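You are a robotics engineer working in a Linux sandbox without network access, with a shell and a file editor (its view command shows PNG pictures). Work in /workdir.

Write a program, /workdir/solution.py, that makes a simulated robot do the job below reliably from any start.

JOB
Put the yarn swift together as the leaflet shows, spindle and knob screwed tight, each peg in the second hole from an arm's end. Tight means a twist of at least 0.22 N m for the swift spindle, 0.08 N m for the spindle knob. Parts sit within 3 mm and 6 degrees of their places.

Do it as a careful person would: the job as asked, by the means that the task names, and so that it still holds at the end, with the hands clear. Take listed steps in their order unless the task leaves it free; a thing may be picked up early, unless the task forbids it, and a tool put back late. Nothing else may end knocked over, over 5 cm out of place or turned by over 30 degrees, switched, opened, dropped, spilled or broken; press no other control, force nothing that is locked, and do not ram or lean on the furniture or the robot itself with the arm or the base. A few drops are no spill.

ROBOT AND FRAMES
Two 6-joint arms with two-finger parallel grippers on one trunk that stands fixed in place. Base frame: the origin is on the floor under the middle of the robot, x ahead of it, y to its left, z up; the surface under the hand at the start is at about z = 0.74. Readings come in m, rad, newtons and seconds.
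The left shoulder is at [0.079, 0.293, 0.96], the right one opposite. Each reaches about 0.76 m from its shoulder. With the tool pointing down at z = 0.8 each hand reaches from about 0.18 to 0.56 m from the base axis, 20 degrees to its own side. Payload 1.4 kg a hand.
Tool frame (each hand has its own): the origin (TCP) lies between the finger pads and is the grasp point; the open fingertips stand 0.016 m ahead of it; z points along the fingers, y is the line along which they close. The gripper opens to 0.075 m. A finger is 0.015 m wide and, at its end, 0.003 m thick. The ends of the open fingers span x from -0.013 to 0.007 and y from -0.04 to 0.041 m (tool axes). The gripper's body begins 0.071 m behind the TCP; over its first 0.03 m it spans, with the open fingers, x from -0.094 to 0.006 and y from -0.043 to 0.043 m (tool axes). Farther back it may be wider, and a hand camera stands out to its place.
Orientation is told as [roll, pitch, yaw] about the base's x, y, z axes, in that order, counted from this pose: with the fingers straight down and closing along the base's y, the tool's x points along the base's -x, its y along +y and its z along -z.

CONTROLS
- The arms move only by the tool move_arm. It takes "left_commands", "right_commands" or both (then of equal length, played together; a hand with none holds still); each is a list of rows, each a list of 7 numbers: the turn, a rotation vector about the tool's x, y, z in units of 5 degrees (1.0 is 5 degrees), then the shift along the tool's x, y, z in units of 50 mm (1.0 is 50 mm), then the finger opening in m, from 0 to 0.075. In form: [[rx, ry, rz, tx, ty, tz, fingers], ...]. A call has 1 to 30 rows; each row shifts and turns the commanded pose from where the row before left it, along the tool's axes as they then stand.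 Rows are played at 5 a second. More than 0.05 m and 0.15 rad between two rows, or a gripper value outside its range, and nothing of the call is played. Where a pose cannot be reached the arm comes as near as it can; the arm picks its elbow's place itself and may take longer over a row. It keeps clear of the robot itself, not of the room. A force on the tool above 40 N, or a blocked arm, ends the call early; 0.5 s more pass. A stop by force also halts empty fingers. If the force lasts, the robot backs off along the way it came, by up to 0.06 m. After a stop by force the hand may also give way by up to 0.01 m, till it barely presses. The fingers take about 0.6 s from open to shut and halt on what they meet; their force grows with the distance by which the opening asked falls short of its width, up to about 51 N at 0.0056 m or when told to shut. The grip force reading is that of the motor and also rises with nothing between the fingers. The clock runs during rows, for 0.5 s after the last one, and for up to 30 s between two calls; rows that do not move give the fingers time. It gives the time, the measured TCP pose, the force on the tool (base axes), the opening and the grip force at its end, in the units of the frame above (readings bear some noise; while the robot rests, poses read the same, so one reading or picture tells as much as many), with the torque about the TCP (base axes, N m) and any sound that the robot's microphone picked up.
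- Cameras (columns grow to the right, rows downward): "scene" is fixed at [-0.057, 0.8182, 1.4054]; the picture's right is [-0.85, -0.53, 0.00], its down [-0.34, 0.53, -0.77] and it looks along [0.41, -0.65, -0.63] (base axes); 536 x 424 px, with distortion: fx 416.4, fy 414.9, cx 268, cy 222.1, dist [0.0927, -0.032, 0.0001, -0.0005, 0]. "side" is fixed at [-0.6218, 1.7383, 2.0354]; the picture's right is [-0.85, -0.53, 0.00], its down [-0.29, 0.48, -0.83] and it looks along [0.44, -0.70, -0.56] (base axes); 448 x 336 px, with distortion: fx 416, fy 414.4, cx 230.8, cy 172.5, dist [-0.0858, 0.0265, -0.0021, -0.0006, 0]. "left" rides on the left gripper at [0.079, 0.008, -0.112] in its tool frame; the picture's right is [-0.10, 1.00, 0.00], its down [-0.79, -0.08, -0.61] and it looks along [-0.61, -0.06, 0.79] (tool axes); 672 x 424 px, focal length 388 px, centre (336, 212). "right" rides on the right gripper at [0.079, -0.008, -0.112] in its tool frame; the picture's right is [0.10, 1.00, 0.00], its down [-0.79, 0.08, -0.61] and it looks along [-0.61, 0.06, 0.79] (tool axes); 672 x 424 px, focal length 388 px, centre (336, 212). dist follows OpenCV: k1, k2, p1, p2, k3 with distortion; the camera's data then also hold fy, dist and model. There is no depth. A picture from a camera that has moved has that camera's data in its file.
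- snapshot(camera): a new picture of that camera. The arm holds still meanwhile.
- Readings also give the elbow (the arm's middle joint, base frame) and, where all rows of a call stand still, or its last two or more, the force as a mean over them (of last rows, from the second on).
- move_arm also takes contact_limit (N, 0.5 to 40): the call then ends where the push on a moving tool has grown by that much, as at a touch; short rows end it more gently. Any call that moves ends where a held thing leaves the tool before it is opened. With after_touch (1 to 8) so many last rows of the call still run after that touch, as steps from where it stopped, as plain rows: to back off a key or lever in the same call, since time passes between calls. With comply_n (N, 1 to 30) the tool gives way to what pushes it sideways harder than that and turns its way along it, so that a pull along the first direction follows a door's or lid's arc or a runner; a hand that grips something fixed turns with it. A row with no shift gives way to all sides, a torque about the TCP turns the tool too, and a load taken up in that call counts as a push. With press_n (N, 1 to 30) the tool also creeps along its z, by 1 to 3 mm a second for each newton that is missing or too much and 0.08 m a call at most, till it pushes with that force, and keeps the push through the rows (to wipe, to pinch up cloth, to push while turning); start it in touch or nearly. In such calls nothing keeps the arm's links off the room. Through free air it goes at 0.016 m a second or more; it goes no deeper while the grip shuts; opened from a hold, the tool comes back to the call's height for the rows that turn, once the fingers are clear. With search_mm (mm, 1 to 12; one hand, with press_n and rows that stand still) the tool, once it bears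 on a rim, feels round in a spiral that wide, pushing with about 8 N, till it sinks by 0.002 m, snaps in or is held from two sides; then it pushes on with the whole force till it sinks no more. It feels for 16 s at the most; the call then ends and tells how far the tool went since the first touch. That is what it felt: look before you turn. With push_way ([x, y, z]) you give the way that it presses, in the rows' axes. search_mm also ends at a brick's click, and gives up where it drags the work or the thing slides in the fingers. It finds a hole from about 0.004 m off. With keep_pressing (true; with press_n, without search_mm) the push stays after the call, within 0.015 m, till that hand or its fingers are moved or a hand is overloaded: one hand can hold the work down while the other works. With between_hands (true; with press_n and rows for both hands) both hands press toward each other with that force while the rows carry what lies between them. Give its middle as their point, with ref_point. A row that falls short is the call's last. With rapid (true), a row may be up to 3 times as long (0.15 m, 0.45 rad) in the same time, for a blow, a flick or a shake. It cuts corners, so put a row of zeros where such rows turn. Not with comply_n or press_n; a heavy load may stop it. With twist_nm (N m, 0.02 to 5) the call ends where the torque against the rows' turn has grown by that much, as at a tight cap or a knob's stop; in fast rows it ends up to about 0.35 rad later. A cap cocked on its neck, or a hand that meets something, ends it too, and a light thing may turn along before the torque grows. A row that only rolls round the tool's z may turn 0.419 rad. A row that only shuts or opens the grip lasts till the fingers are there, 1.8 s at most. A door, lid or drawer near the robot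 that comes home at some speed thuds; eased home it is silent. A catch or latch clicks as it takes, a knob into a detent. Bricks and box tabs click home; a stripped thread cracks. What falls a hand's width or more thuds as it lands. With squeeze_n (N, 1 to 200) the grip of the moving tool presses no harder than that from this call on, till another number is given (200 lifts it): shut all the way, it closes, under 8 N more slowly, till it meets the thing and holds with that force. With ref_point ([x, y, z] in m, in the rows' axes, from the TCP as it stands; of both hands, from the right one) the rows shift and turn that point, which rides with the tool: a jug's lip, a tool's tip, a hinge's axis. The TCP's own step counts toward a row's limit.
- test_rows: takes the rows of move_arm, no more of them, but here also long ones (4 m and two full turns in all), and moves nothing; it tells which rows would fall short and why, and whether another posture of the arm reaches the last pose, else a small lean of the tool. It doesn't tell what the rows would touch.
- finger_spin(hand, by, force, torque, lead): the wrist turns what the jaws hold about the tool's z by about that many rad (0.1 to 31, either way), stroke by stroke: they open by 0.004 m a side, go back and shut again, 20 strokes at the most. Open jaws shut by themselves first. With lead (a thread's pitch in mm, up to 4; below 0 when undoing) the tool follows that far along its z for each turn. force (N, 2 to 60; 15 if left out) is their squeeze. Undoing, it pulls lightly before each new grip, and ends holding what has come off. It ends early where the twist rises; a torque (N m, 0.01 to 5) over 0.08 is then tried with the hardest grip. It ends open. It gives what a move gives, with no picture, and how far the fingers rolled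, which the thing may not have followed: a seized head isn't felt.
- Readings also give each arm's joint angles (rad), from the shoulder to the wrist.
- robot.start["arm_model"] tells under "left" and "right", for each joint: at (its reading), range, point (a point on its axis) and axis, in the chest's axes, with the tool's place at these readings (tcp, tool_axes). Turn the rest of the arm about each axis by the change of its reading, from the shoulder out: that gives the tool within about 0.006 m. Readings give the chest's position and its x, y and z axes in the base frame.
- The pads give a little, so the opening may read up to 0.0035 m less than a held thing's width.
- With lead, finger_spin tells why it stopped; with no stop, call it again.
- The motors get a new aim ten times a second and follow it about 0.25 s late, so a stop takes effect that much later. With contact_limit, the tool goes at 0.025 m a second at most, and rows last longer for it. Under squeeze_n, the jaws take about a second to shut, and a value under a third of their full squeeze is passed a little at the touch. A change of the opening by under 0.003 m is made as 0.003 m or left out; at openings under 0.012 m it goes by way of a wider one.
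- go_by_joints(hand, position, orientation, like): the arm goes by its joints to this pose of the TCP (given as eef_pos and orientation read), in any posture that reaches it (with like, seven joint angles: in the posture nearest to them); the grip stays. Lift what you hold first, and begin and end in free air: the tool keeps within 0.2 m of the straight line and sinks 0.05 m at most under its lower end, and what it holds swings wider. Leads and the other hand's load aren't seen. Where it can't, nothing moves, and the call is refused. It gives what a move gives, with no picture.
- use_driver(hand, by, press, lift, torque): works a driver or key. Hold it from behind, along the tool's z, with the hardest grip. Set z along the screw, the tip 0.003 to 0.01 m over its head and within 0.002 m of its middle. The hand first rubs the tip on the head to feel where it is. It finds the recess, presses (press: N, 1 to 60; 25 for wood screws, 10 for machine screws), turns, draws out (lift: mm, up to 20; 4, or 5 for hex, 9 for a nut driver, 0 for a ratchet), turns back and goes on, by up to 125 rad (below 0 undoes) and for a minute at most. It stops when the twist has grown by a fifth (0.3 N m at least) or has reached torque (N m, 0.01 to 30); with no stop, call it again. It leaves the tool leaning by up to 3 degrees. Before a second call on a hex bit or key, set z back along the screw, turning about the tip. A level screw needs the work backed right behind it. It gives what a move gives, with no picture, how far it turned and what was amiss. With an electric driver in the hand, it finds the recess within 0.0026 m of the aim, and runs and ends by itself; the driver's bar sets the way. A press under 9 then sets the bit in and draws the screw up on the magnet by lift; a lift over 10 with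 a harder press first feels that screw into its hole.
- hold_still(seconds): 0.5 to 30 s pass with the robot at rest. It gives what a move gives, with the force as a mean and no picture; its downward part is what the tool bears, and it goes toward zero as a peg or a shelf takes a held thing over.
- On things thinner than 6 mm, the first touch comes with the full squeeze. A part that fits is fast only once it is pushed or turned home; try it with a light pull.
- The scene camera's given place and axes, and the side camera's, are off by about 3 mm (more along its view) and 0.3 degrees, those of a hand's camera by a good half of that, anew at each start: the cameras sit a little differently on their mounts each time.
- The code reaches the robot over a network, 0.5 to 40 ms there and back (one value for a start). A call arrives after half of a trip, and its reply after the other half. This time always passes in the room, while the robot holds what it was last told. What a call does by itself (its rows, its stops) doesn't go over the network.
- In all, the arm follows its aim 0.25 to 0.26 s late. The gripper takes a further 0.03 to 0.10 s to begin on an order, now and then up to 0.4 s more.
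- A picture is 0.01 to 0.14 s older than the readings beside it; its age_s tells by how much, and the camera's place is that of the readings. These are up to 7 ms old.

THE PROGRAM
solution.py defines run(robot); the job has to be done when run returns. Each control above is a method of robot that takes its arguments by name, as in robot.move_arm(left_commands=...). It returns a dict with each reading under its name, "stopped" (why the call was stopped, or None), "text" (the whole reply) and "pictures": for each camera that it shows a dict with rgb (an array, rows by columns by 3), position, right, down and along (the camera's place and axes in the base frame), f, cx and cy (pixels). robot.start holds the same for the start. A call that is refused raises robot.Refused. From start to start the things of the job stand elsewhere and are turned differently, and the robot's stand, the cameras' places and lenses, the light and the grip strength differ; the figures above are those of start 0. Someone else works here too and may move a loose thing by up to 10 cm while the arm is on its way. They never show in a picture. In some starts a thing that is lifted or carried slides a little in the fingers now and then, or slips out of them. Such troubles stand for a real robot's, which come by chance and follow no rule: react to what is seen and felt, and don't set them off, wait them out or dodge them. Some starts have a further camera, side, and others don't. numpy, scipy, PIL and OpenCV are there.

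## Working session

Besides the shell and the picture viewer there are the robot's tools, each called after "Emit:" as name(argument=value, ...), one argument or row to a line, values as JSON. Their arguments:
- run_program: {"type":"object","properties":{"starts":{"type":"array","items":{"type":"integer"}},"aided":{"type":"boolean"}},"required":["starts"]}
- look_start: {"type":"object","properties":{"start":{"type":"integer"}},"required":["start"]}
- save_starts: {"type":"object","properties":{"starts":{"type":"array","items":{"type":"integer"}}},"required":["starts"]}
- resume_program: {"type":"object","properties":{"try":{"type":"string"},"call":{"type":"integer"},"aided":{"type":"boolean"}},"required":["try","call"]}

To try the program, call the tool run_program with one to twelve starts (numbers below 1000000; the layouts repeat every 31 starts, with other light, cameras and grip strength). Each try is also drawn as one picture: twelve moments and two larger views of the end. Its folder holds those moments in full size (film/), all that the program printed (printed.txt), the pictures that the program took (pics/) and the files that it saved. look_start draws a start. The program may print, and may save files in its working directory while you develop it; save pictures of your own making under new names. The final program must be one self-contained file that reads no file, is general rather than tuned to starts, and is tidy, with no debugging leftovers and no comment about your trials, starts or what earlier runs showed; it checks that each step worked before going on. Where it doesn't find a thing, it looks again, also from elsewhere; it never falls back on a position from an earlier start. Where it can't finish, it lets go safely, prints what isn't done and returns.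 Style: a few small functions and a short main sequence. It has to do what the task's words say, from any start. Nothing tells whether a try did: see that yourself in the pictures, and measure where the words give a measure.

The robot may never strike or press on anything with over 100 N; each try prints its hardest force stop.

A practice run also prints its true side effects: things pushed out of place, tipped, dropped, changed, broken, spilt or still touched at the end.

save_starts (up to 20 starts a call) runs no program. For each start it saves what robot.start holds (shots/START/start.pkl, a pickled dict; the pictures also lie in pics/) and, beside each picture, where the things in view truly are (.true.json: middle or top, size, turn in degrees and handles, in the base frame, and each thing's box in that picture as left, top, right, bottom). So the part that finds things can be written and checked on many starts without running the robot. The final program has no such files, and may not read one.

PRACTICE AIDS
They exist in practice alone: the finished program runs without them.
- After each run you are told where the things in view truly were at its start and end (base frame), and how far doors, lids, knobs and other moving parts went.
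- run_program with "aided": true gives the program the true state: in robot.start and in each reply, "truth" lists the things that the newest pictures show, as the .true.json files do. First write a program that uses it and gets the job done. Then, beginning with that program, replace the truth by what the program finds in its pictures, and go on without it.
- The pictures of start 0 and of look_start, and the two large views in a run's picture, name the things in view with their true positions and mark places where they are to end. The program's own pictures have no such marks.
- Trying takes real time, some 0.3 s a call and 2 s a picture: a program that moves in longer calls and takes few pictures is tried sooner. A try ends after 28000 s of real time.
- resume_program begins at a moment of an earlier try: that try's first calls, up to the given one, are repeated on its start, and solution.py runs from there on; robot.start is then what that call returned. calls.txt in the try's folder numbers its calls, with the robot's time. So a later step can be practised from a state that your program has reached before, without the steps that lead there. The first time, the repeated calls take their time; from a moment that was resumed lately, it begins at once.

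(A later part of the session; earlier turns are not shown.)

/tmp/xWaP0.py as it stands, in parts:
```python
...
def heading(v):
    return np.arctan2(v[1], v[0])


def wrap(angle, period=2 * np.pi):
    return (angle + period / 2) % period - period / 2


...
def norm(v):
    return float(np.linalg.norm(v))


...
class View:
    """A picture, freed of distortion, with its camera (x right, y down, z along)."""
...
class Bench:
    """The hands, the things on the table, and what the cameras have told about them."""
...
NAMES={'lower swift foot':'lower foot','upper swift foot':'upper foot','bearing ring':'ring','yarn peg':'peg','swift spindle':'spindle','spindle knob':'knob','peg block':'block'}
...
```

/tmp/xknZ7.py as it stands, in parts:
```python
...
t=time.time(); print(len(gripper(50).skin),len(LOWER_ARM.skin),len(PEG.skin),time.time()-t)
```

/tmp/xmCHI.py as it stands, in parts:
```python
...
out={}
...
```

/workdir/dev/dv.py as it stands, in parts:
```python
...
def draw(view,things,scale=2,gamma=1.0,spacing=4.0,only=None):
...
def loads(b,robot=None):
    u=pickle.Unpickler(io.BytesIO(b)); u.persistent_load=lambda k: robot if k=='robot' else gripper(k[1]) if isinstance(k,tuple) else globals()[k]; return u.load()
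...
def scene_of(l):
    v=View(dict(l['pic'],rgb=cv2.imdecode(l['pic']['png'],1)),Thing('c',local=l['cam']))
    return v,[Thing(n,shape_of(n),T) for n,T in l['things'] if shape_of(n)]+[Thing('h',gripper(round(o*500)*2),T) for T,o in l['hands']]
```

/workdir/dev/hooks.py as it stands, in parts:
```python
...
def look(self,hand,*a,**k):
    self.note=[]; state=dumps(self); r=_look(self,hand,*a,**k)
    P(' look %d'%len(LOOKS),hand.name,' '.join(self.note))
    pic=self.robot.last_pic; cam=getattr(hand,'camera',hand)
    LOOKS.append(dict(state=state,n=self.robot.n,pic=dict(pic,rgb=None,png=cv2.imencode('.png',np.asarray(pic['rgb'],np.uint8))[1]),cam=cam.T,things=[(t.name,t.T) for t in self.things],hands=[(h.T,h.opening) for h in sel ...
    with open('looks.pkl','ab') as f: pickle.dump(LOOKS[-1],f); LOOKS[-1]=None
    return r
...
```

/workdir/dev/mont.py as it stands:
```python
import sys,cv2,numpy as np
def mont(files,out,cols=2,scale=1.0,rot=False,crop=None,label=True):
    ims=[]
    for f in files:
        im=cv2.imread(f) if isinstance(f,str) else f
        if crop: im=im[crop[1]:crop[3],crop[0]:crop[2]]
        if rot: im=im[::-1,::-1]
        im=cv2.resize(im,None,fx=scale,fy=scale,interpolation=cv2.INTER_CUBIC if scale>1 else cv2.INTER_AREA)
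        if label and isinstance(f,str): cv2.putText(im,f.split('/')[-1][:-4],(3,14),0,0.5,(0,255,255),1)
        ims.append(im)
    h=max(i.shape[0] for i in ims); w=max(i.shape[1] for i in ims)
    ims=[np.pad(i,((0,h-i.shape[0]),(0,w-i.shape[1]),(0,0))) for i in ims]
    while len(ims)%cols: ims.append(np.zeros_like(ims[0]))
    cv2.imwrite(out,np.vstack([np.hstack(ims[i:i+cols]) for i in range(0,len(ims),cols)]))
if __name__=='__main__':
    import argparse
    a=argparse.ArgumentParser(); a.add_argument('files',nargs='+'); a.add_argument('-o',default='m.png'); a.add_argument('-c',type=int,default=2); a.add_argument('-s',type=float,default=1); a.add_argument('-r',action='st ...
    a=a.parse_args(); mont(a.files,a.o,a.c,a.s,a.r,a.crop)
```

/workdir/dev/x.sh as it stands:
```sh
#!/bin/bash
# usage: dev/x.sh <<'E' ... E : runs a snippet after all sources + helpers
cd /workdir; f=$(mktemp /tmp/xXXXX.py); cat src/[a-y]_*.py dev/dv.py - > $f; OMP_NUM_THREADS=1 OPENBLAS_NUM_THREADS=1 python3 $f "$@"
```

View /workdir/m.png

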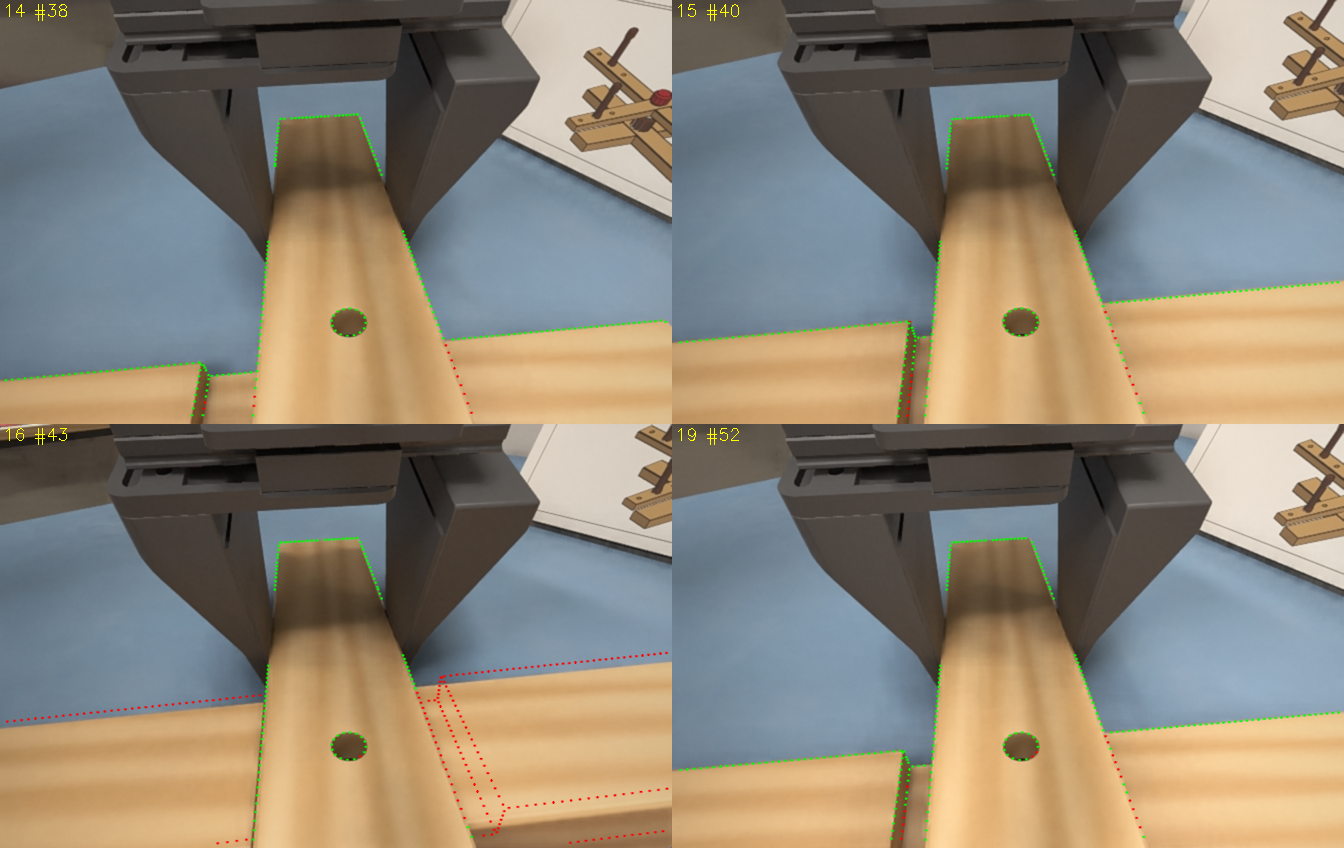

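```bash
cd /workdir; cat > dev/lk.sh <<'E'
#!/bin/bash
# usage: dev/lk.sh RUN_startN from to [all] : the log between two looks
cd /workdir; awk -v a=$2 -v b=$3 '/^ look/{l=$2} l>=a && l<=b' runs/$1/log.txt | if [ -z "$4" ]; then grep -v '^   #'; else cat; fi | sed 's/left_mean force[^|]*| right_mean force: [^]]*]//; s/, /,/g; s/  */ /g; s/\[ /[/g; s/ \]/]/g' | cut -c1-${W:-200}
E
chmod +x dev/lk.sh; cat dev/multi.sh | head -5; dev/lk.sh 023_start0 29 32; dev/lk.sh 023_start1 92 97;  dev/lk.sh 023_start10 24 30; dev/lk.sh 023_start17 0 9; dev/multi.sh "023_start0:30 023_start1:93 023_start1:96 023_start10:27 023_start10:28 023_start10:30 023_start17:7 023_start17:6 023_start1:45" 0.7 3
```

```text
#!/bin/bash
# usage: dev/multi.sh "run:look run:look ..." scale cols [crop] : overlays from several runs -> m.png
cd /workdir; dev/x.sh "$@" <<'F'
sc=float(sys.argv[2]); ims=[]; C={}
for k in sys.argv[1].split():
 look 29 left Uarm block(-1,-0,0|0.6) spindle knob! peg peg. knob!
 look 30 left Ufoot(0,2,0|0.3) Lfoot! spindle Lfoot!
TROUBLE mount the lower foot is not where it was
== checkpoint trouble_78 call 78 t 123
 look 31 right Larm(1,-0,-0|0.2) ring
 found lower foot [0.409,0.198,0.752] 
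 look 32 left Ufoot(-2,-0,-1|0.3) Lfoot block spindle knob.
 look 92 left Ufoot Lfoot block Uarm spindle knob peg peg peg peg ring.
>> then [-0.3 -2.1 -0.1]
>> peck spindle [-1. -0.2] [-0.9 -0.9 -0.1] [0.1 0.1 -0.1]
 look 93 left Ufoot Lfoot! block Uarm spindle knob peg peg peg peg ring. Lfoot!
TROUBLE mount the lower foot is not where it was
== checkpoint trouble_226 call 226 t 389
 look 94 right Larm
 found lower foot [0.379,0.135,0.752] 
 look 95 left Ufoot(-1,-0,-0|0.6) Lfoot Larm(-0,-0,-2|0.2) spindle
 look 96 left Ufoot Lfoot! Larm spindle Lfoot!
TROUBLE mount the lower foot is not where it was
== checkpoint trouble_236 call 236 t 420
 look 97 right Larm(-1,1,1|0.2)
 found lower foot [0.379,0.135,0.752] 
 look 24 left Lfoot(0,1,-0|0.2) Ufoot spindle
>> feel [-3.2 6. 3.2]
>> peck spindle [0. 0.] [0.2 0.3 -2.9] [0.2 0.1 0.]
 look 25 left Ufoot Lfoot spindle
>> then [0.7 0.8 -2.9]
>> peck spindle [-0.2 -0.2] [1.2 0.7 -4.5] [-0.1 0.5 -0.]
 look 26 left Ufoot Lfoot spindle
>> then [0.9 0.9 -4.4]
 look 27 left Ufoot Lfoot! spindle Lfoot
>> home [0.9 0.9 -6.9] -12.0
 look 28 left Ufoot Lfoot! spindle Lfoot!
TROUBLE mount the lower foot is not where it was
== checkpoint trouble_71 call 71 t 121
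 look 29 right Larm(3,0,2|0.2) knob(-0,-0,-1|0.2)
 found lower foot [0.416,0.163,0.752] 
 look 30 left Lfoot! Ufoot! spindle Uarm. knob. Larm. Lfoot! Ufoot!
TROUBLE mount the lower foot is not where it was
== checkpoint trouble_78 call 78 t 143
 found leaflet [0.634,0.223,0.74] 
 found block [0.41,-0.035,0.755] 
 found lower arm [0.222,0.489,0.748] 
 found upper arm [0.238,-0.023,0.748] 
 found lower foot [0.329,0.223,0.752] 
 found upper foot [0.478,0.498,0.752] 
 look 0 left Lfoot(-0,1,-1|0.3) Ufoot(0,1,1|0.4) block peg peg.
 found ring [0.562,0.311,0.745] 
 found spindle [0.46,0.001,0.795] 
 look 1 right Uarm(2,1,0|0.2) block(-0,-0,-1|0.2) peg peg.
 look 2 left Uarm(-6,-10,3|0.9) spindle
 found knob [0.548,0.136,0.751] 
 found block [0.41,-0.034,0.755] 
 look 3 left block(2,1,-1|0.2) Uarm peg knob(-0,0,-0|0.6) peg peg
 found spindle [0.46,0.003,0.795] 
 look 4 left Lfoot(-3,5,-1|0.4) Uarm block ring
>> twins foot 4 [(np.float64(0.83),347),(np.float64(0.88),296)]
 look 5 left Ufoot ring
>> twins foot -57 [(np.float64(0.99),224),(np.float64(0.68),271)]
 look 6 left Larm(-0,-1,-0|0.1) Lfoot! Ufoot(0,1,-1|0.3) ring. Lfoot!
>> twins arm 35 [(np.float64(0.89),310),(np.float64(0.81),283)]
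 truth lower foot [0.332,0.231,0.752] y-1 est y-1 est-true [144.1 269.8 -0.]
 truth upper foot [0.481,0.509,0.752] y179 est y-1 est-true [-152.9 -285.4 -0.1]
 truth ring [0.566,0.32,0.745] y154 est y0 est-true [-4.7 -6.8 0.]
 truth lower arm [0.225,0.497,0.748] y-99 est y81 est-true [-4.7 -8.5 0.]
 truth upper arm [0.241,-0.016,0.748] y-76 est y-76 est-true [-3.3 -7.2 0.1]
 truth peg [0.383,-0.028,0.805] y-117 est y-117 est-true [-3.7 -6.9 0.]
 truth peg [0.433,-0.054,0.805] y-117 est y-117 est-true [-3.8 -6.2 0.5]
 truth peg [0.358,-0.077,0.805] y-117 est y-117 est-true [-3.6 -7. 0.1]
 truth peg [0.408,-0.103,0.805] y-117 est y-117 est-true [-3.5 -6.5 0.1]
 truth spindle [0.465,0.009,0.795] y-117 est y0 est-true [-4.2 -6.8 0.]
 truth knob [0.554,0.142,0.751] y-9 est y1 est-true [-5. -6.1 0.5]
== checkpoint survey call 13 t 33
>> site 2.6 925 [0.38 0.3] 0
PLAN lower foot 0.7 left [0. 0.3 0. 0.04 0.]
 look 7 left Lfoot! ring(-2,-1,0|0.1) Lfoot!
TROUBLE lay_foot the lower foot is not where it was
== checkpoint trouble_15 call 15 t 37
 look 8 left ring Ufoot
 look 9 left Ufoot ring blockdev/x.sh: line 3:  8811 Killed                     OMP_NUM_THREADS=1 OPENBLAS_NUM_THREADS=1 python3 $f "$@"
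```

View /workdir/m.png

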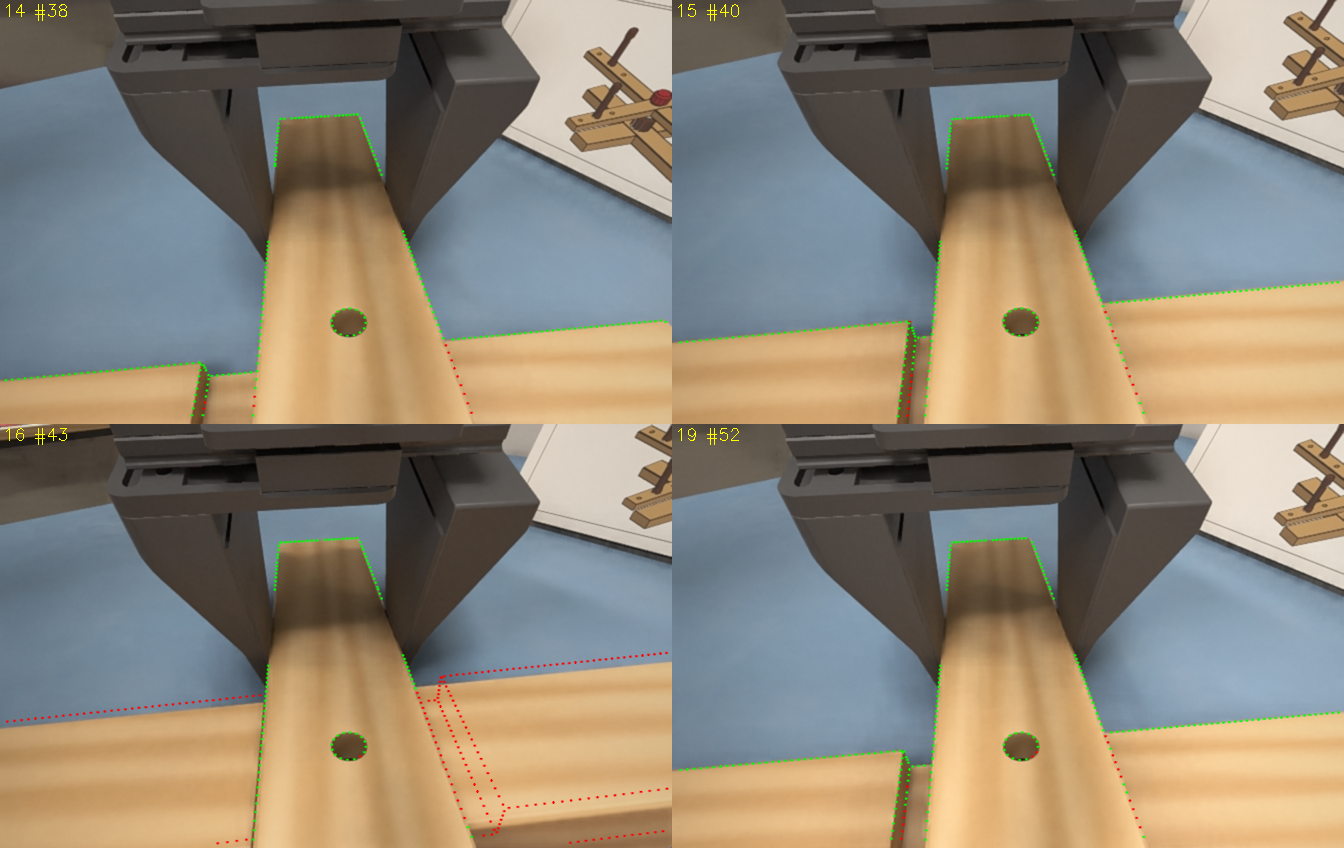

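```bash
cd /workdir; du -sh runs/023* | tail -3; df -h . | tail -1; cat >> dev/dv.py <<'E'
def get_looks(run,idx):
    f=open(sorted(glob.glob('/workdir/runs/%s'%run)+glob.glob('/workdir/runs/%s_*'%run))[0]+'/looks.pkl','rb'); out={}
    for i in range(max(idx)+1):
        l=pickle.load(f)
        if i in idx: out[i]=l
    return [out[i] for i in idx]
def overlay(l,sc,label='',crop=None,raw=False):
    v,th=scene_of(l)
    if raw: v.rgb=cv2.imdecode(l['pic']['png'],1); th=[]
    im=draw(v,th,sc,float(os.environ.get('GAMMA',0.85)))[::-1,::-1]
    if crop: a,b,c,d=[int(int(x)*sc) for x in crop]; im=im[b:d,a:c]
    im=np.ascontiguousarray(im); cv2.putText(im,label,(3,16),0,0.55,(0,255,255),1); return im
class _R:
    _is_robot=True
def replay(l,verbose=True):
    """re-run Bench.look on a recorded state"""
    B=loads(l['state'],_R()); h=B.hands[l['side']=='right']
    h.picture=lambda: View(dict(l['pic'],rgb=cv2.imdecode(l['pic']['png'],1)),h.camera)
    return B,h
E
cat > dev/multi.sh <<'E'
#!/bin/bash
# usage: dev/multi.sh RUN "start:look start:look ..." scale cols [crop l t r b] : overlays -> m.png ; RAW=1
cd /workdir; dev/x.sh "$@" <<'F'
ims=[]
for k in sys.argv[2].split():
    s,ii=k.split(':'); ii=[int(i) for i in ii.split(',')]
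    for i,l in zip(ii,get_looks('%s_start%s'%(sys.argv[1],s),ii)): ims.append(overlay(l,float(sys.argv[3]),'%s:%d'%(s,i),sys.argv[5:9],os.environ.get('RAW')))
mont(ims,'m.png',int(sys.argv[4]))
F
E
sed -i 's/self.note=\[\]; state=dumps(self);/self.note=[]; self.view=None; state=dumps(self);/' dev/hooks.py
dev/multi.sh 023 "0:30 1:93,96 10:27,28,30 17:7,6 1:45" 0.7 3
```

```text
1.7G	runs/023_start6
228M	runs/023_start7
1.8G	runs/023_start9
/dev/vda        252G   19G   63G  23% /
```

View /workdir/m.png

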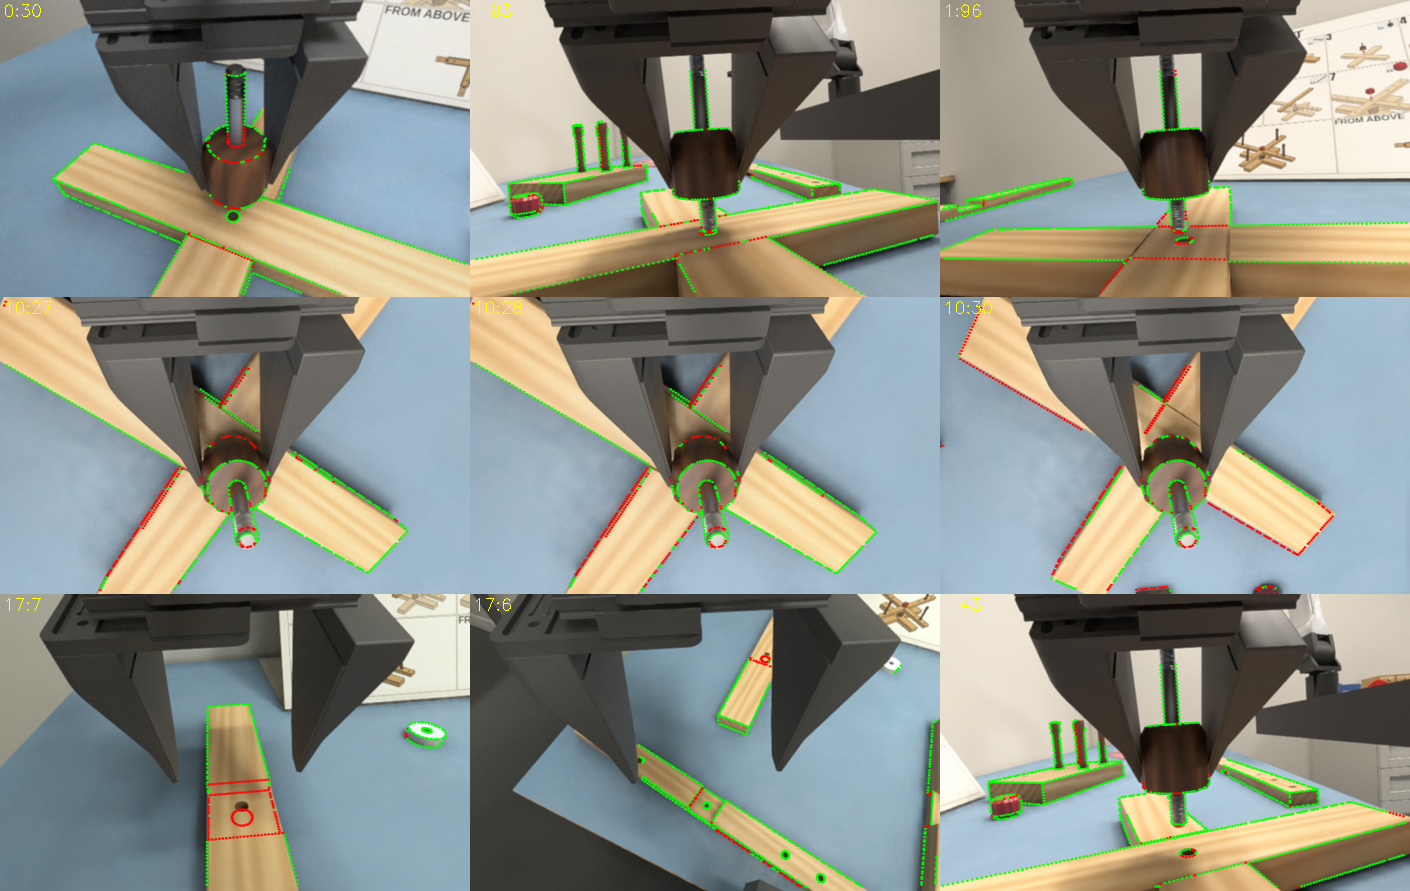

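```bash
cd /workdir; dev/lk.sh 023_start10 19 28 all | grep -v 'look 2[5-8]' | cut -c1-150; dev/lk.sh 023_start10 37 68 | grep '>>' | cut -c1-60 | awk '{printf "%s ", $0} /then|home|feel/{print ""}' | sed 's/>> //g; s/spindle //g'
```

```text
 look 19 left Uarm block(-2,-0,-1|0.1) spindle(-1,0,0|0.9) Ufoot peg knob ring peg. Lfoot.
 #50 88.0s l 3r [0.5477,0.0026,0.7785] F [-3.4,1.0,0.6] M [0.01,-0.03,0.01] g 0.0467 0 
 look 20 left spindle(3,-1,0|3.0) Uarm block Ufoot(1,1,-0|0.5) peg knob ring peg.
 #52 89.6s l 1r [0.5484,-0.0012,0.7711] F [-1.8,1.5,-0.2] M [-0.05,0.01,-0.03] g 0.0467 0 
 #53 90.3s l 1r [0.549,0.0008,0.77] F [0.0,0.2,0.7] M [0.01,-0.01,0.01] g 0.0467 0 
 #54 91.6s l 1r [0.5483,0.0011,0.7686] F [-1.2,1.2,0.6] M [-0.04,0.02,0.0] g 0.0331 55 
 #55 93.0s l 4r [0.5443,0.0027,0.7931] F [2.9,-1.6,-1.7] M [-0.04,-0.02,-0.03] g 0.0331 55 
 look 21 left Uarm(0,-1,1|0.2) spindle block Ufoot knob peg peg.
 #57 100.8s l 30r [0.4334,0.1286,0.8244] F [0.1,0.9,-1.0] M [0.02,-0.02,0.01] g 0.0331 55 
 #58 106.2s l 24r [0.4112,0.1726,0.8097] F [0.3,0.4,0.7] M [0.04,0.03,-0.05] g 0.0331 55 
 look 22 left Ufoot(-1,2,-0|0.3) Lfoot(-0,-3,-1|0.1) spindle knob. Uarm.
 #60 107.7s l 2r [0.411,0.1721,0.8011] F [0.6,0.2,0.5] M [0.02,0.0,-0.01] g 0.0331 55 
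 look 23 left Ufoot(1,2,1|0.4) Lfoot spindle
 #62 110.7s l 8r [0.4059,0.1721,0.7976] F [-0.5,-0.3,3.2] M [-0.03,0.0,0.01] g 0.0327 55 
>> peck spindle [0 6] [-1.9 6.1 3.3] [-0.3 -1. -0.3]
 look 24 left Lfoot(0,1,-0|0.2) Ufoot spindle
>> feel [-3.2 6. 3.2]
 #64 113.1s l 8r [0.4116,0.1758,0.7948] F [-0.9,-1.8,0.5] M [-0.1,-0.06,0.02] g 0.0327 55 
>> peck spindle [0. 0.] [0.2 0.3 -2.9] [0.2 0.1 0.]
>> then [0.7 0.8 -2.9]
 #66 115.9s l 8r [0.4119,0.1761,0.7932] F [0.2,-1.6,0.2] M [-0.06,0.0,0.01] g 0.0327 55 
>> peck spindle [-0.2 -0.2] [1.2 0.7 -4.5] [-0.1 0.5 -0.]
>> then [0.9 0.9 -4.4]
 #68 118.2s l 5r [0.4126,0.1764,0.7904] F [1.0,1.6,1.3] M [0.34,-0.09,0.15] g 0.0327 56 
>> home [0.9 0.9 -6.9] -12.0
 #70 120.7s l 5r [0.4126,0.1765,0.7901] F [-4.5,1.0,3.7] M [0.27,-0.15,0.18] g 0.0327 55 
TROUBLE mount the lower foot is not where it was
== checkpoint trouble_71 call 71 t 121
 #72 123.0s l 4r [0.4131,0.1767,0.8258] F [0.9,0.3,-0.4] M [0.01,0.01,-0.01] g 0.0327 55 
 #73 126.8s l 14r [0.1631,0.5715,0.9502] F [1.0,0.3,-1.3] M [0.02,-0.01,0.02] g 0.0327 56 
 #74 132.8s r 24r [0.3514,0.0898,0.9164] F [-1.1,-1.4,-1.2] M [-0.01,0.0,0.01] g 0.0749 0 
peck [0 6] [-1.6 5.3 -0.3] [0.2 0.1 0.1] feel [-0.8 4.7 0.4] 
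peck [0. 0.] [-0.1 -0.2 -0.3] [-0.1 -0.4 -0.2] then [-2.3 0.5 -0.3] 
peck [0.2 0.] [1.2 0.8 -3.9] [0. 0.3 0.1] then [0.6 1. -3.8] 
home [0.5 0.4 -6.3] -12.0 
home [0.7 0.5 -6.8] -12.0 
peck [0.2 0.] [0.4 0.5 -1.9] [-0.1 -0.1 -0.2] then [0.4 0. -1.9] 
peck [0. -0.2] [0.4 0.1 -0.7] [-0. -0.1 -0.1] then [-0.9 -0.1 -0.6] 
peck [0.8 -0.2] [1.3 0.7 -4.5] [-0. 0.4 0.2] then [0.5 0.9 -4.4] 
home [0.5 0.1 -7.2] -12.0 
home [0.4 0.1 -7.1] -12.0 
peck [0.8 -0.2] [-0.1 -0.8 -0.4] [0. -0.6 -0.3] then [-1. -1.4 -0.3] 
peck [1. 0.] [1.3 0.5 -5.6] [0.1 0.2 0.1] then [0.6 1.1 -5.6] 
home [0.6 0.4 -6.5] -12.0 
home [0.3 0.2 -7.1] -12.0 
peck [1. 0.] [0.1 -1. -0.1] [-0.1 -0.4 -0.1] then [-0.6 -1.5 -0.] 
peck [1. 0.] [2.3 0.1 -4.8] [-0. 0.4 0.2] then [0.9 0.7 -4.7] 
home [0.6 0.7 -7.7] -12.0 
home [0.6 0.4 -7.6] -12.0 
peck [1. 0.] [1.3 -0.5 0.] [-0. -0.2 -0.1] then [0.5 -1.1 0.2] 
peck [0 6] [-1.3 6.5 -0.6] [-0.5 -0.1 0.1] feel [-1.7 6.9 -0.4] 
peck [0.8 0.5] [0.7 1.1 -5.6] [0. 0.6 0.4] then [0.6 1. -5.6] 
home [0.5 0.3 -7.4] -12.0 
home [0.3 0.1 -7.3] -12.0 
peck [0.8 0.5] [2.7 0.9 -6.6] [0.1 0.8 0.1] then [0.9 1. -6.5] 
home [0.6 0.9 -8.4] -12.0 
home [0.7 0.9 -8.1] -12.0 
left off [0. -0. 8.5] tilt [-0.1 0.1] true [0.418 screw left 0 3.926990816987241 
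```

```bash
cd /workdir; cat > dev/tr.sh <<'E'
#!/bin/bash
# usage: dev/tr.sh RUN_startN from to name base : estimated and true place of a thing on another
cd /workdir; dev/x.sh "$@" <<'F'
a,b=int(sys.argv[2]),int(sys.argv[3]); name,base=sys.argv[4:6]
f=open('/workdir/runs/%s/looks.pkl'%sys.argv[1],'rb')
for i in range(b+1):
    try: l=pickle.load(f)
    except EOFError: break
    if i<a: continue
    def pick(n):
        est=[T for m,T in l['things'] if m==n]; h=l['hands'][l['side']=='right'][0]
        if not est: return None,None
        T=min(est,key=lambda T:norm(T[:3,3]-h[:3,3]))
        c=[t for t in l['truth'] or [] if 'centre' in t and (NAMES.get(t['name']) or ('upper arm' if t.get('tilt',0)>90 else 'lower arm' if 'arm' in t['name'] else ''))==n]
        return T,min(c,key=lambda t:norm(t['centre']-T[:3,3])) if c else None
    (T,t),(U,u)=pick(name),pick(base)
    if T is None or U is None: continue
    s='%d est %s tilt %.1f'%(i,((T-U)[:3,3]*1000).round(1),np.degrees(np.arccos(min(1,abs(T[2,2])))))
    if t and u: s+=' true %s tilt %s basetilt %s/%.1f dyaw %.1f/%.1f'%(((np.array(t['centre'])-u['centre'])*1000).round(1),t.get('tilt'),u.get('tilt'),np.degrees(np.arccos(min(1,abs(U[2,2])))),wrap(t['yaw']-u['yaw'],90),wrap(np.degrees(heading(T[:3,0])-heading(U[:3,0])),90))
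    print(s)
F
E
chmod +x dev/tr.sh; dev/tr.sh 023_start10 22 28 spindle "lower foot";  dev/tr.sh 023_start10 64 68 spindle "lower foot"
```

```text
22 est [-0.5  1.1 72.2] tilt 0.9 true [-2. -3. 68.] tilt 2 basetilt 0/0.1 dyaw -42.0/-30.5
23 est [-1.2 -0.5 63.6] tilt 0.2 true [-2. -4. 60.] tilt 1 basetilt 0/0.1 dyaw -41.0/-30.1
24 est [-6.1 -1.8 60.2] tilt 0.9 true [-7. -4. 57.] tilt 1 basetilt 0/0.1 dyaw -41.0/-29.6
25 est [-1.   0.8 54.1] tilt 0.3 true [-1.  0. 54.] tilt 1 basetilt 0/0.1 dyaw -41.0/-30.2
26 est [-0.7  0.6 52.6] tilt 0.5 true [ 0.  0. 52.] tilt 1 basetilt 0/0.2 dyaw -41.0/-30.0
27 est [-0.7  1.2 50.1] tilt 0.3 true [ 0.  0. 49.] tilt 0 basetilt 0/0.2 dyaw -41.0/-29.9
28 est [-0.3  1.5 49.8] tilt 0.7 true [ 1.  1. 50.] tilt 0 basetilt 0/0.2 dyaw -41.0/-29.5
64 est [ 0.1  0.3 49.7] tilt 0.2 true [ 1.  0. 49.] tilt 0 basetilt 0/0.2 dyaw -40.0/-29.7
65 est [-1.1  0.4 50.5] tilt 0.8 true [ 0.  0. 50.] tilt 1 basetilt 0/0.2 dyaw -41.0/-30.2
66 est [-0.5  0.5 48.6] tilt 0.4 true [ 0.  1. 48.] tilt 1 basetilt 0/0.2 dyaw -40.0/-29.7
67 est [-0.6  1.  48.9] tilt 0.5 true [ 0.  1. 49.] tilt 0 basetilt 0/0.2 dyaw -40.0/-29.7
68 est [-0.1 -0.  45.5] tilt 0.2 true [ 0.  0. 44.] tilt 0 basetilt 0/0.3 dyaw -39.0/-0.0
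```

```bash
cd /workdir; dev/tr.sh 023_start1 44 52 spindle "lower foot" | cut -c1-70; echo; dev/tr.sh 023_start9 85 93 "lower arm" spindle| cut -c1-90; dev/tr.sh 023_start9 203 208 "lower arm" spindle| cut -c1-90; echo; dev/tr.sh 023_start10 97 104 "lower arm" spindle| cut -c1-90; echo;  dev/tr.sh 023_start14 48 56 ring spindle | cut -c1-70; echo;  dev/tr.sh 023_start6 86 93 "upper arm" spindle | cut -c1-90; echo;  dev/tr.sh 023_start4 107 114 "upper arm" spindle | cut -c1-90; dev/multi.sh 023 "1:48 9:90 10:101 14:52 6:90 4:111" 1.4 3 170 100 500 424
```

```text
44 est [117.7 178.   28.9] tilt 89.6 true [116. 177.  29.] tilt 90 bas
45 est [ 3.3  1.3 73.3] tilt 0.4 true [ 4.  3. 73.] tilt 2 basetilt 0/
46 est [-0.2  0.5 63.4] tilt 0.3 true [ 0.  2. 63.] tilt 1 basetilt 0/
47 est [ 4.4 -2.3 57.5] tilt 0.3 true [ 5. -1. 57.] tilt 1 basetilt 0/
48 est [-0.7 -0.2 57.3] tilt 0.4 true [ 0.  2. 57.] tilt 1 basetilt 0/
49 est [ 1.6 -0.3 57.3] tilt 0.6 true [ 2.  2. 57.] tilt 1 basetilt 0/
50 est [ 1.1 -0.3 57.1] tilt 0.6 true [ 2.  2. 57.] tilt 1 basetilt 0/
51 est [-0.4 -0.  57. ] tilt 0.4 true [ 0.  2. 57.] tilt 1 basetilt 0/
52 est [-1.1 -0.2 57.2] tilt 0.4 true [-1.  2. 57.] tilt 1 basetilt 0/

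85 est [23.9 -0.7 68.8] tilt 0.4 true [25. -1. 70.] tilt 1 basetilt 0/0.2 dyaw -27.0/0.1
86 est [-0.8 -1.  58. ] tilt 0.4 true [ 0. -2. 59.] tilt 1 basetilt 0/0.2 dyaw -27.0/0.1
87 est [-4.7  1.2 52.3] tilt 0.7 true [-4.  0. 53.] tilt 1 basetilt 0/0.2 dyaw -27.0/0.0
88 est [ 0.4  1.4 53. ] tilt 0.6 true [ 1.  1. 53.] tilt 1 basetilt 0/0.2 dyaw -27.0/0.2
89 est [-0.4  0.3 51.4] tilt 0.6 true [ 0.  0. 52.] tilt 1 basetilt 0/0.2 dyaw -27.0/0.1
90 est [-0.4 -0.  51.9] tilt 0.4 true [ 0. -1. 52.] tilt 1 basetilt 0/0.2 dyaw -27.0/-0.0
91 est [ 2.  -1.4 52.9] tilt 0.3 true [ 2. -2. 53.] tilt 0 basetilt 0/0.2 dyaw -27.0/0.1
92 est [ 0.8 -1.6 52.6] tilt 0.2 true [ 1. -2. 53.] tilt 0 basetilt 0/0.2 dyaw -28.0/-0.2
93 est [-0.2 -1.5 52.8] tilt 0.1 true [ 0. -2. 53.] tilt 0 basetilt 0/0.2 dyaw -28.0/-0.1
203 est [-1.1 -3.  56.9] tilt 0.3 true [-1. -4. 57.] tilt 0 basetilt 0/0.1 dyaw -28.0/-0.1
204 est [-3.8  1.9 52.8] tilt 0.4 true [-3.  1. 53.] tilt 0 basetilt 0/0.1 dyaw -27.0/0.1
205 est [ 0.4  1.9 53.2] tilt 0.3 true [ 1.  2. 53.] tilt 0 basetilt 0/0.1 dyaw -27.0/0.4
206 est [-0.2 -0.  50.6] tilt 0.0 true [ 0.  0. 50.] tilt 0 basetilt 0/0.1 dyaw -27.0/0.2
207 est [-0.5 -0.2 50.4] tilt 0.1 true [ 0.  0. 50.] tilt 0 basetilt 0/0.1 dyaw -27.0/-0.0
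208 est [-0.5 -0.  50. ] tilt 0.3 true [ 0.  0. 50.] tilt 0 basetilt 0/0.1 dyaw -28.0/-0.1

97 est [-155.   228.6  -10.3] tilt 0.6 true [-155.  228.  -10.] tilt 0 basetilt 0/0.4 dyaw
98 est [ 12.6 -16.4  67.1] tilt 0.8 true [ 12. -17.  67.] tilt 1 basetilt 0/0.4 dyaw -35.0
99 est [ 0.3 -0.7 57.4] tilt 0.7 true [ 0. -1. 58.] tilt 1 basetilt 0/0.4 dyaw -35.0/-0.1
100 est [-2.9  6.  52.6] tilt 0.8 true [-3.  5. 53.] tilt 1 basetilt 0/0.4 dyaw -34.0/0.4
101 est [ 0.6  1.2 52.8] tilt 0.5 true [ 0.  1. 53.] tilt 0 basetilt 0/0.4 dyaw -35.0/0.1
102 est [ 0.2  0.7 51.5] tilt 0.6 true [-1.  0. 52.] tilt 0 basetilt 0/0.4 dyaw -35.0/0.1
103 est [ 0.1 -0.4 52.7] tilt 0.4 true [-1. -1. 53.] tilt 0 basetilt 0/0.4 dyaw -35.0/-0.1
104 est [-0.4 -0.5 52.9] tilt 0.6 true [-1. -1. 53.] tilt 1 basetilt 0/0.4 dyaw -35.0/-0.0

48 est [ 144.3 -350.5  -18.3] tilt 1.2 true [ 144. -353.  -19.] tilt 1
49 est [ 21.1 -16.7  63.7] tilt 0.8 true [ 24. -14.  62.] tilt 1 baset
50 est [-0.2 -1.  58.7] tilt 0.8 true [ 3.  2. 57.] tilt 1 basetilt 0/
51 est [-2.8  3.5 51.2] tilt 1.1 true [ 0.  6. 50.] tilt 0 basetilt 0/
52 est [-0.3  1.8 50.6] tilt 0.6 true [ 1.  3. 50.] tilt 1 basetilt 0/
53 est [ 0.7  0.4 50.7] tilt 0.8 true [ 2.  1. 50.] tilt 1 basetilt 0/
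54 est [-0.7  0.5 50.6] tilt 0.4 true [ 1.  1. 50.] tilt 1 basetilt 0/
55 est [-0.5  0.3 50.5] tilt 0.7 true [ 1.  1. 50.] tilt 1 basetilt 0/
56 est [-0.7 -0.7 50.9] tilt 0.7 true [ 1.  1. 50.] tilt 1 basetilt 0/

86 est [-140.2 -223.3  -20.6] tilt 1.3 true [-140. -222.  -21.] tilt 179 basetilt 0/0.2 dy
87 est [ -8.4 -25.7  59.4] tilt 0.4 true [-10. -25.  60.] tilt 179 basetilt 0/0.1 dyaw 17.
88 est [-2.9  1.6 49.4] tilt 0.5 true [-5.  2. 50.] tilt 180 basetilt 0/0.2 dyaw 18.0/-0.1
89 est [ 3.1  6.3 44.5] tilt 0.7 true [ 2.  7. 45.] tilt 179 basetilt 0/0.2 dyaw 18.0/-0.0
90 est [ 1.4  0.3 44.4] tilt 0.3 true [ 0.  2. 45.] tilt 180 basetilt 0/0.1 dyaw 18.0/-0.0
91 est [-1.   0.5 44.6] tilt 0.6 true [-2.  2. 45.] tilt 179 basetilt 0/0.2 dyaw 18.0/-0.5
92 est [-0.3  0.4 45.1] tilt 0.3 true [-2.  1. 46.] tilt 180 basetilt 0/0.2 dyaw 18.0/-0.7
93 est [-0.  -0.1 44.4] tilt 0.4 true [-1.  1. 45.] tilt 179 basetilt 0/0.2 dyaw 18.0/-0.5

107 est [-10.6 -23.7  61.5] tilt 0.3 true [-12. -23.  62.] tilt 180 basetilt 0/0.1 dyaw 12
108 est [-1.3  1.2 50. ] tilt 0.7 true [-3.  2. 51.] tilt 179 basetilt 0/0.1 dyaw 13.0/0.0
109 est [ 3.9  6.3 44.4] tilt 0.6 true [ 2.  7. 45.] tilt 179 basetilt 0/0.1 dyaw 12.0/-0.
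110 est [ 0.   1.7 44.3] tilt 0.4 true [-1.  3. 45.] tilt 180 basetilt 0/0.1 dyaw 13.0/-0.
111 est [ 0.2  1.9 44.3] tilt 0.3 true [-1.  3. 45.] tilt 180 basetilt 0/0.1 dyaw 13.0/-0.
112 est [ 1.   0.2 44. ] tilt 0.6 true [ 0.  2. 45.] tilt 179 basetilt 0/0.0 dyaw 13.0/-0.
113 est [-0.5  1.2 44.3] tilt 0.3 true [-2.  2. 45.] tilt 180 basetilt 0/0.1 dyaw 12.0/-0.
114 est [-1.  -0.1 44. ] tilt 0.5 true [-2.  1. 45.] tilt 180 basetilt 0/0.0 dyaw 12.0/-0.
```

View /workdir/m.png

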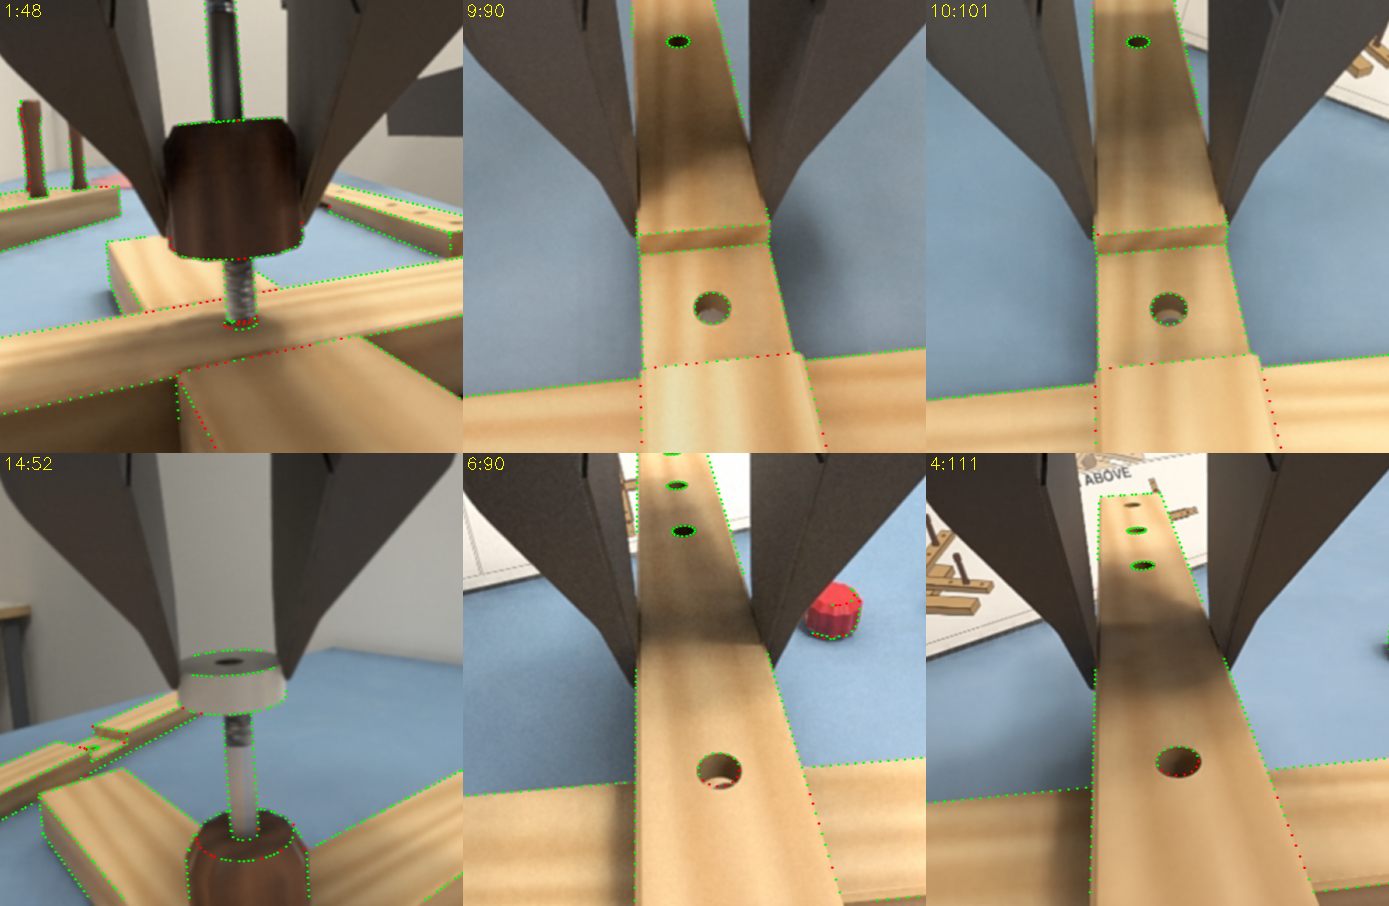

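```bash
cd /workdir; cat > dev/pp.py <<'E'
import sys,re,glob
# pecks: aim -> place after the look (and Fz)
d=glob.glob('/workdir/runs/%s/log.txt'%sys.argv[1])[0]; a,b=int(sys.argv[2]),int(sys.argv[3]); L=0; out=''
for l in open(d):
    l=re.sub(r' +',' ',l).replace('[ ','[').replace(' ]',']').strip()
    m=re.match(r'look (\d+)',l)
    if m: L=int(m[1])
    if not a<=L<=b: continue
    m=re.match(r'#\d+ .*F \[(.*?)\]',l)
    if m: F=m[1].split(',')[2].strip()
    m=re.match(r'>> (feel|then|home) \[(.*?)\]',l)
    if m: out+=('\n' if m[1]=='feel' else '')+{'feel':'L%d feel'%L,'then':'','home':'H'}[m[1]]+'('+m[2]+' F'+F+')'
print(out)
E
python3 dev/pp.py 023_start9 85 209 | cut -c1-250 | head -6;  python3 dev/pp.py 023_start9 200 209;  python3 dev/pp.py 023_start10 97 140 | cut -c1-250; python3 dev/pp.py 023_start10 330 340; dev/lk.sh 023_start9 88 90 all
```

```text
L87 feel(1.1 4.7 -0.7 F2.1)(1.6 -0.3 -0. F-0.1)(0.4 0.5 -1.6 F-1.2)(0. 0.5 -1.1 F-0.8)(-1.2 -2. -0.1 F0.6)(-1.4 -0.8 -0.4 F0.4)(-1.5 0.2 -0.2 F1.6)(0.2 0.6 -2.1 F-1.8)(0.5 0.6 -2.6 F-1.0)(0. -1. -0.2 F1.3)(0.5 0.7 -2.5 F-0.9)
L100 feel(0.5 5.1 -0.5 F-0.6)(1.8 -1.2 0. F1.0)(-0.1 0.2 -2.4 F-0.5)(0.7 0.3 -2.6 F-1.5)(0.3 0.5 -1.4 F-0.3)(-2.6 -0.1 -0.1 F0.7)(-2.5 -0.3 0.1 F1.8)(1.6 -0.8 0. F0.8)(0.6 1.7 0. F0.9)(-1.4 0.5 -0.2 F0.1)(-0.2 -0.1 -0.9 F-0.9)
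L113 feel(0.1 3.9 -0.4 F2.0)(3.5 0.8 0.1 F1.8)(3.2 -0.4 0.2 F0.2)(-1.1 -1.1 0.3 F2.9)(-1.6 0.6 0.1 F2.0)(0.4 0.7 -0.4 F0.2)(0.7 -1.2 0.2 F0.6)(1.3 0.4 0.5 F1.2)(-1. 1.4 0.3 F1.2)(0.8 1.6 0.3 F0.7)(2.7 -0.6 0.2 F1.0)
L126 feel(0.5 5.2 0. F0.1)(1.3 -0. 0. F1.1)(0.8 0.6 -0.5 F-0.4)(0.9 -1.1 -0.1 F2.6)(-0.8 -1.2 -0.1 F0.5)(-0.1 0.5 -1.2 F-0.7)(-1.5 -0.3 0. F2.2)(-1.3 0.1 0.2 F0.5)(-0.1 0.4 -2.1 F-0.5)(1.4 -0.2 -0.1 F2.1)(-0.8 0.4 -0.5 F0.8)
L139 feel(1.7 4.5 -0.1 F0.6)(2.7 0.3 -0. F0.7)(-1.4 0.1 -0. F0.4)(-0.2 1.2 -0.5 F-0.5)(0.3 0.4 -2.6 F-2.0)(-2. -1. 0.1 F-0.3)(0.4 0.5 -1.5 F-1.3)(2.4 -2.8 -0.3 F0.5)(1.8 -0.5 0. F0.4)(-1.6 -0.2 0.1 F1.2)(-1.1 -1.4 0.2 F1.2)

L100 feel(2.1 6.4 -0.4 F1.4)(1.4 0.5 -0.2 F-0.9)(0.7 0.5 -1.5 F-1.3)(-0.1 -0.3 -0.3 F-0.4)(-0.5 -0. -0.1 F-0.3)(-0.4 -0.8 0.1 F1.2)(-0.7 0.1 0.2 F0.1)(-1.7 -0.3 0.1 F0.6)(0.7 -1.1 -0.1 F-0.7)(-1. 0.4 -0.1 F1.8)(1. 0.6 -1. F-0.8)
L113 feel(2.1 7.1 0.1 F0.6)(1.5 2. 0.1 F1.2)(0.4 0.6 -0.5 F-1.0)(-0.4 1.4 -0.4 F-0.8)(1.5 -1.5 -0.2 F0.3)(-0. 0.4 -1.8 F-0.4)(-1.2 -1.6 -0.3 F0.2)(0.5 -2. -0.2 F0.9)(-1.1 0.6 -0.4 F1.0)(1.7 -0.7 -0.2 F-0.5)(2.3 -0.5 -0.2 F2.0)
L126 feel(1.9 7.2 -0.2 F0.6)(0.4 1.1 -0.4 F-1.3)(-0.5 0.6 -0.3 F-0.2)(-2.6 1.1 -0.3 F0.7)(-1.3 -1.2 0.1 F0.4)(0.1 0.8 -1.5 F-1.8)(1.8 -0.7 -0.3 F0.2)(-0.5 -0.1 -0.6 F0.0)(-2. -0.3 -0.1 F-0.2)(0.4 0.7 -1.7 F-1.2)(2.7 0.2 -0.1 F0.6)
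L139 feel(2.1 6.8 -0.1 F-0.1)(2.1 0.3 -0.2 F0.9)
 look 88 left Lfoot(0,-1,-0|0.2) Larm spindle. Ufoot. ring.
>> then [1.6 -0.3 -0.]
 #276 428.9s l 8r [0.3666,0.3258,0.8501] F [-0.8,-0.8,-1.2] M [0.03,0.04,0.0] g 0.0316 53 
>> peck lower arm [-0.2 0.] [0.4 0.4 -1.5] [-0.1 0.3 -0.1]
 look 89 left Lfoot Larm spindle. Ufoot. ring.
>> then [0.4 0.5 -1.6]
 #278 431.2s l 8r [0.3665,0.3255,0.8506] F [-0.7,0.5,-0.8] M [0.04,0.03,0.02] g 0.0316 54 
>> peck lower arm [-0.5 0.] [0.1 0.5 -1.] [0.1 0.3 -0.]
 look 90 left Lfoot Larm spindle. Ufoot. ring.
>> then [0. 0.5 -1.1]
 #280 433.6s l 8r [0.3687,0.3244,0.8514] F [-1.3,0.0,0.6] M [-0.03,-0.02,-0.01] g 0.0316 53 
>> peck lower arm [-0.8 -0.2] [-1. -1.9 -0.1] [0.3 0. -0.1]Traceback (most recent call last):
  File "/workdir/dev/pp.py", line 12, in <module>
    if m: out+=('\n' if m[1]=='feel' else '')+{'feel':'L%d feel'%L,'then':'','home':'H'}[m[1]]+'('+m[2]+' F'+F+')'
                                                                                                             ^
NameError: name 'F' is not defined
Traceback (most recent call last):
  File "/workdir/dev/pp.py", line 12, in <module>
    if m: out+=('\n' if m[1]=='feel' else '')+{'feel':'L%d feel'%L,'then':'','home':'H'}[m[1]]+'('+m[2]+' F'+F+')'
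                                                                                                             ^
NameError: name 'F' is not defined
```

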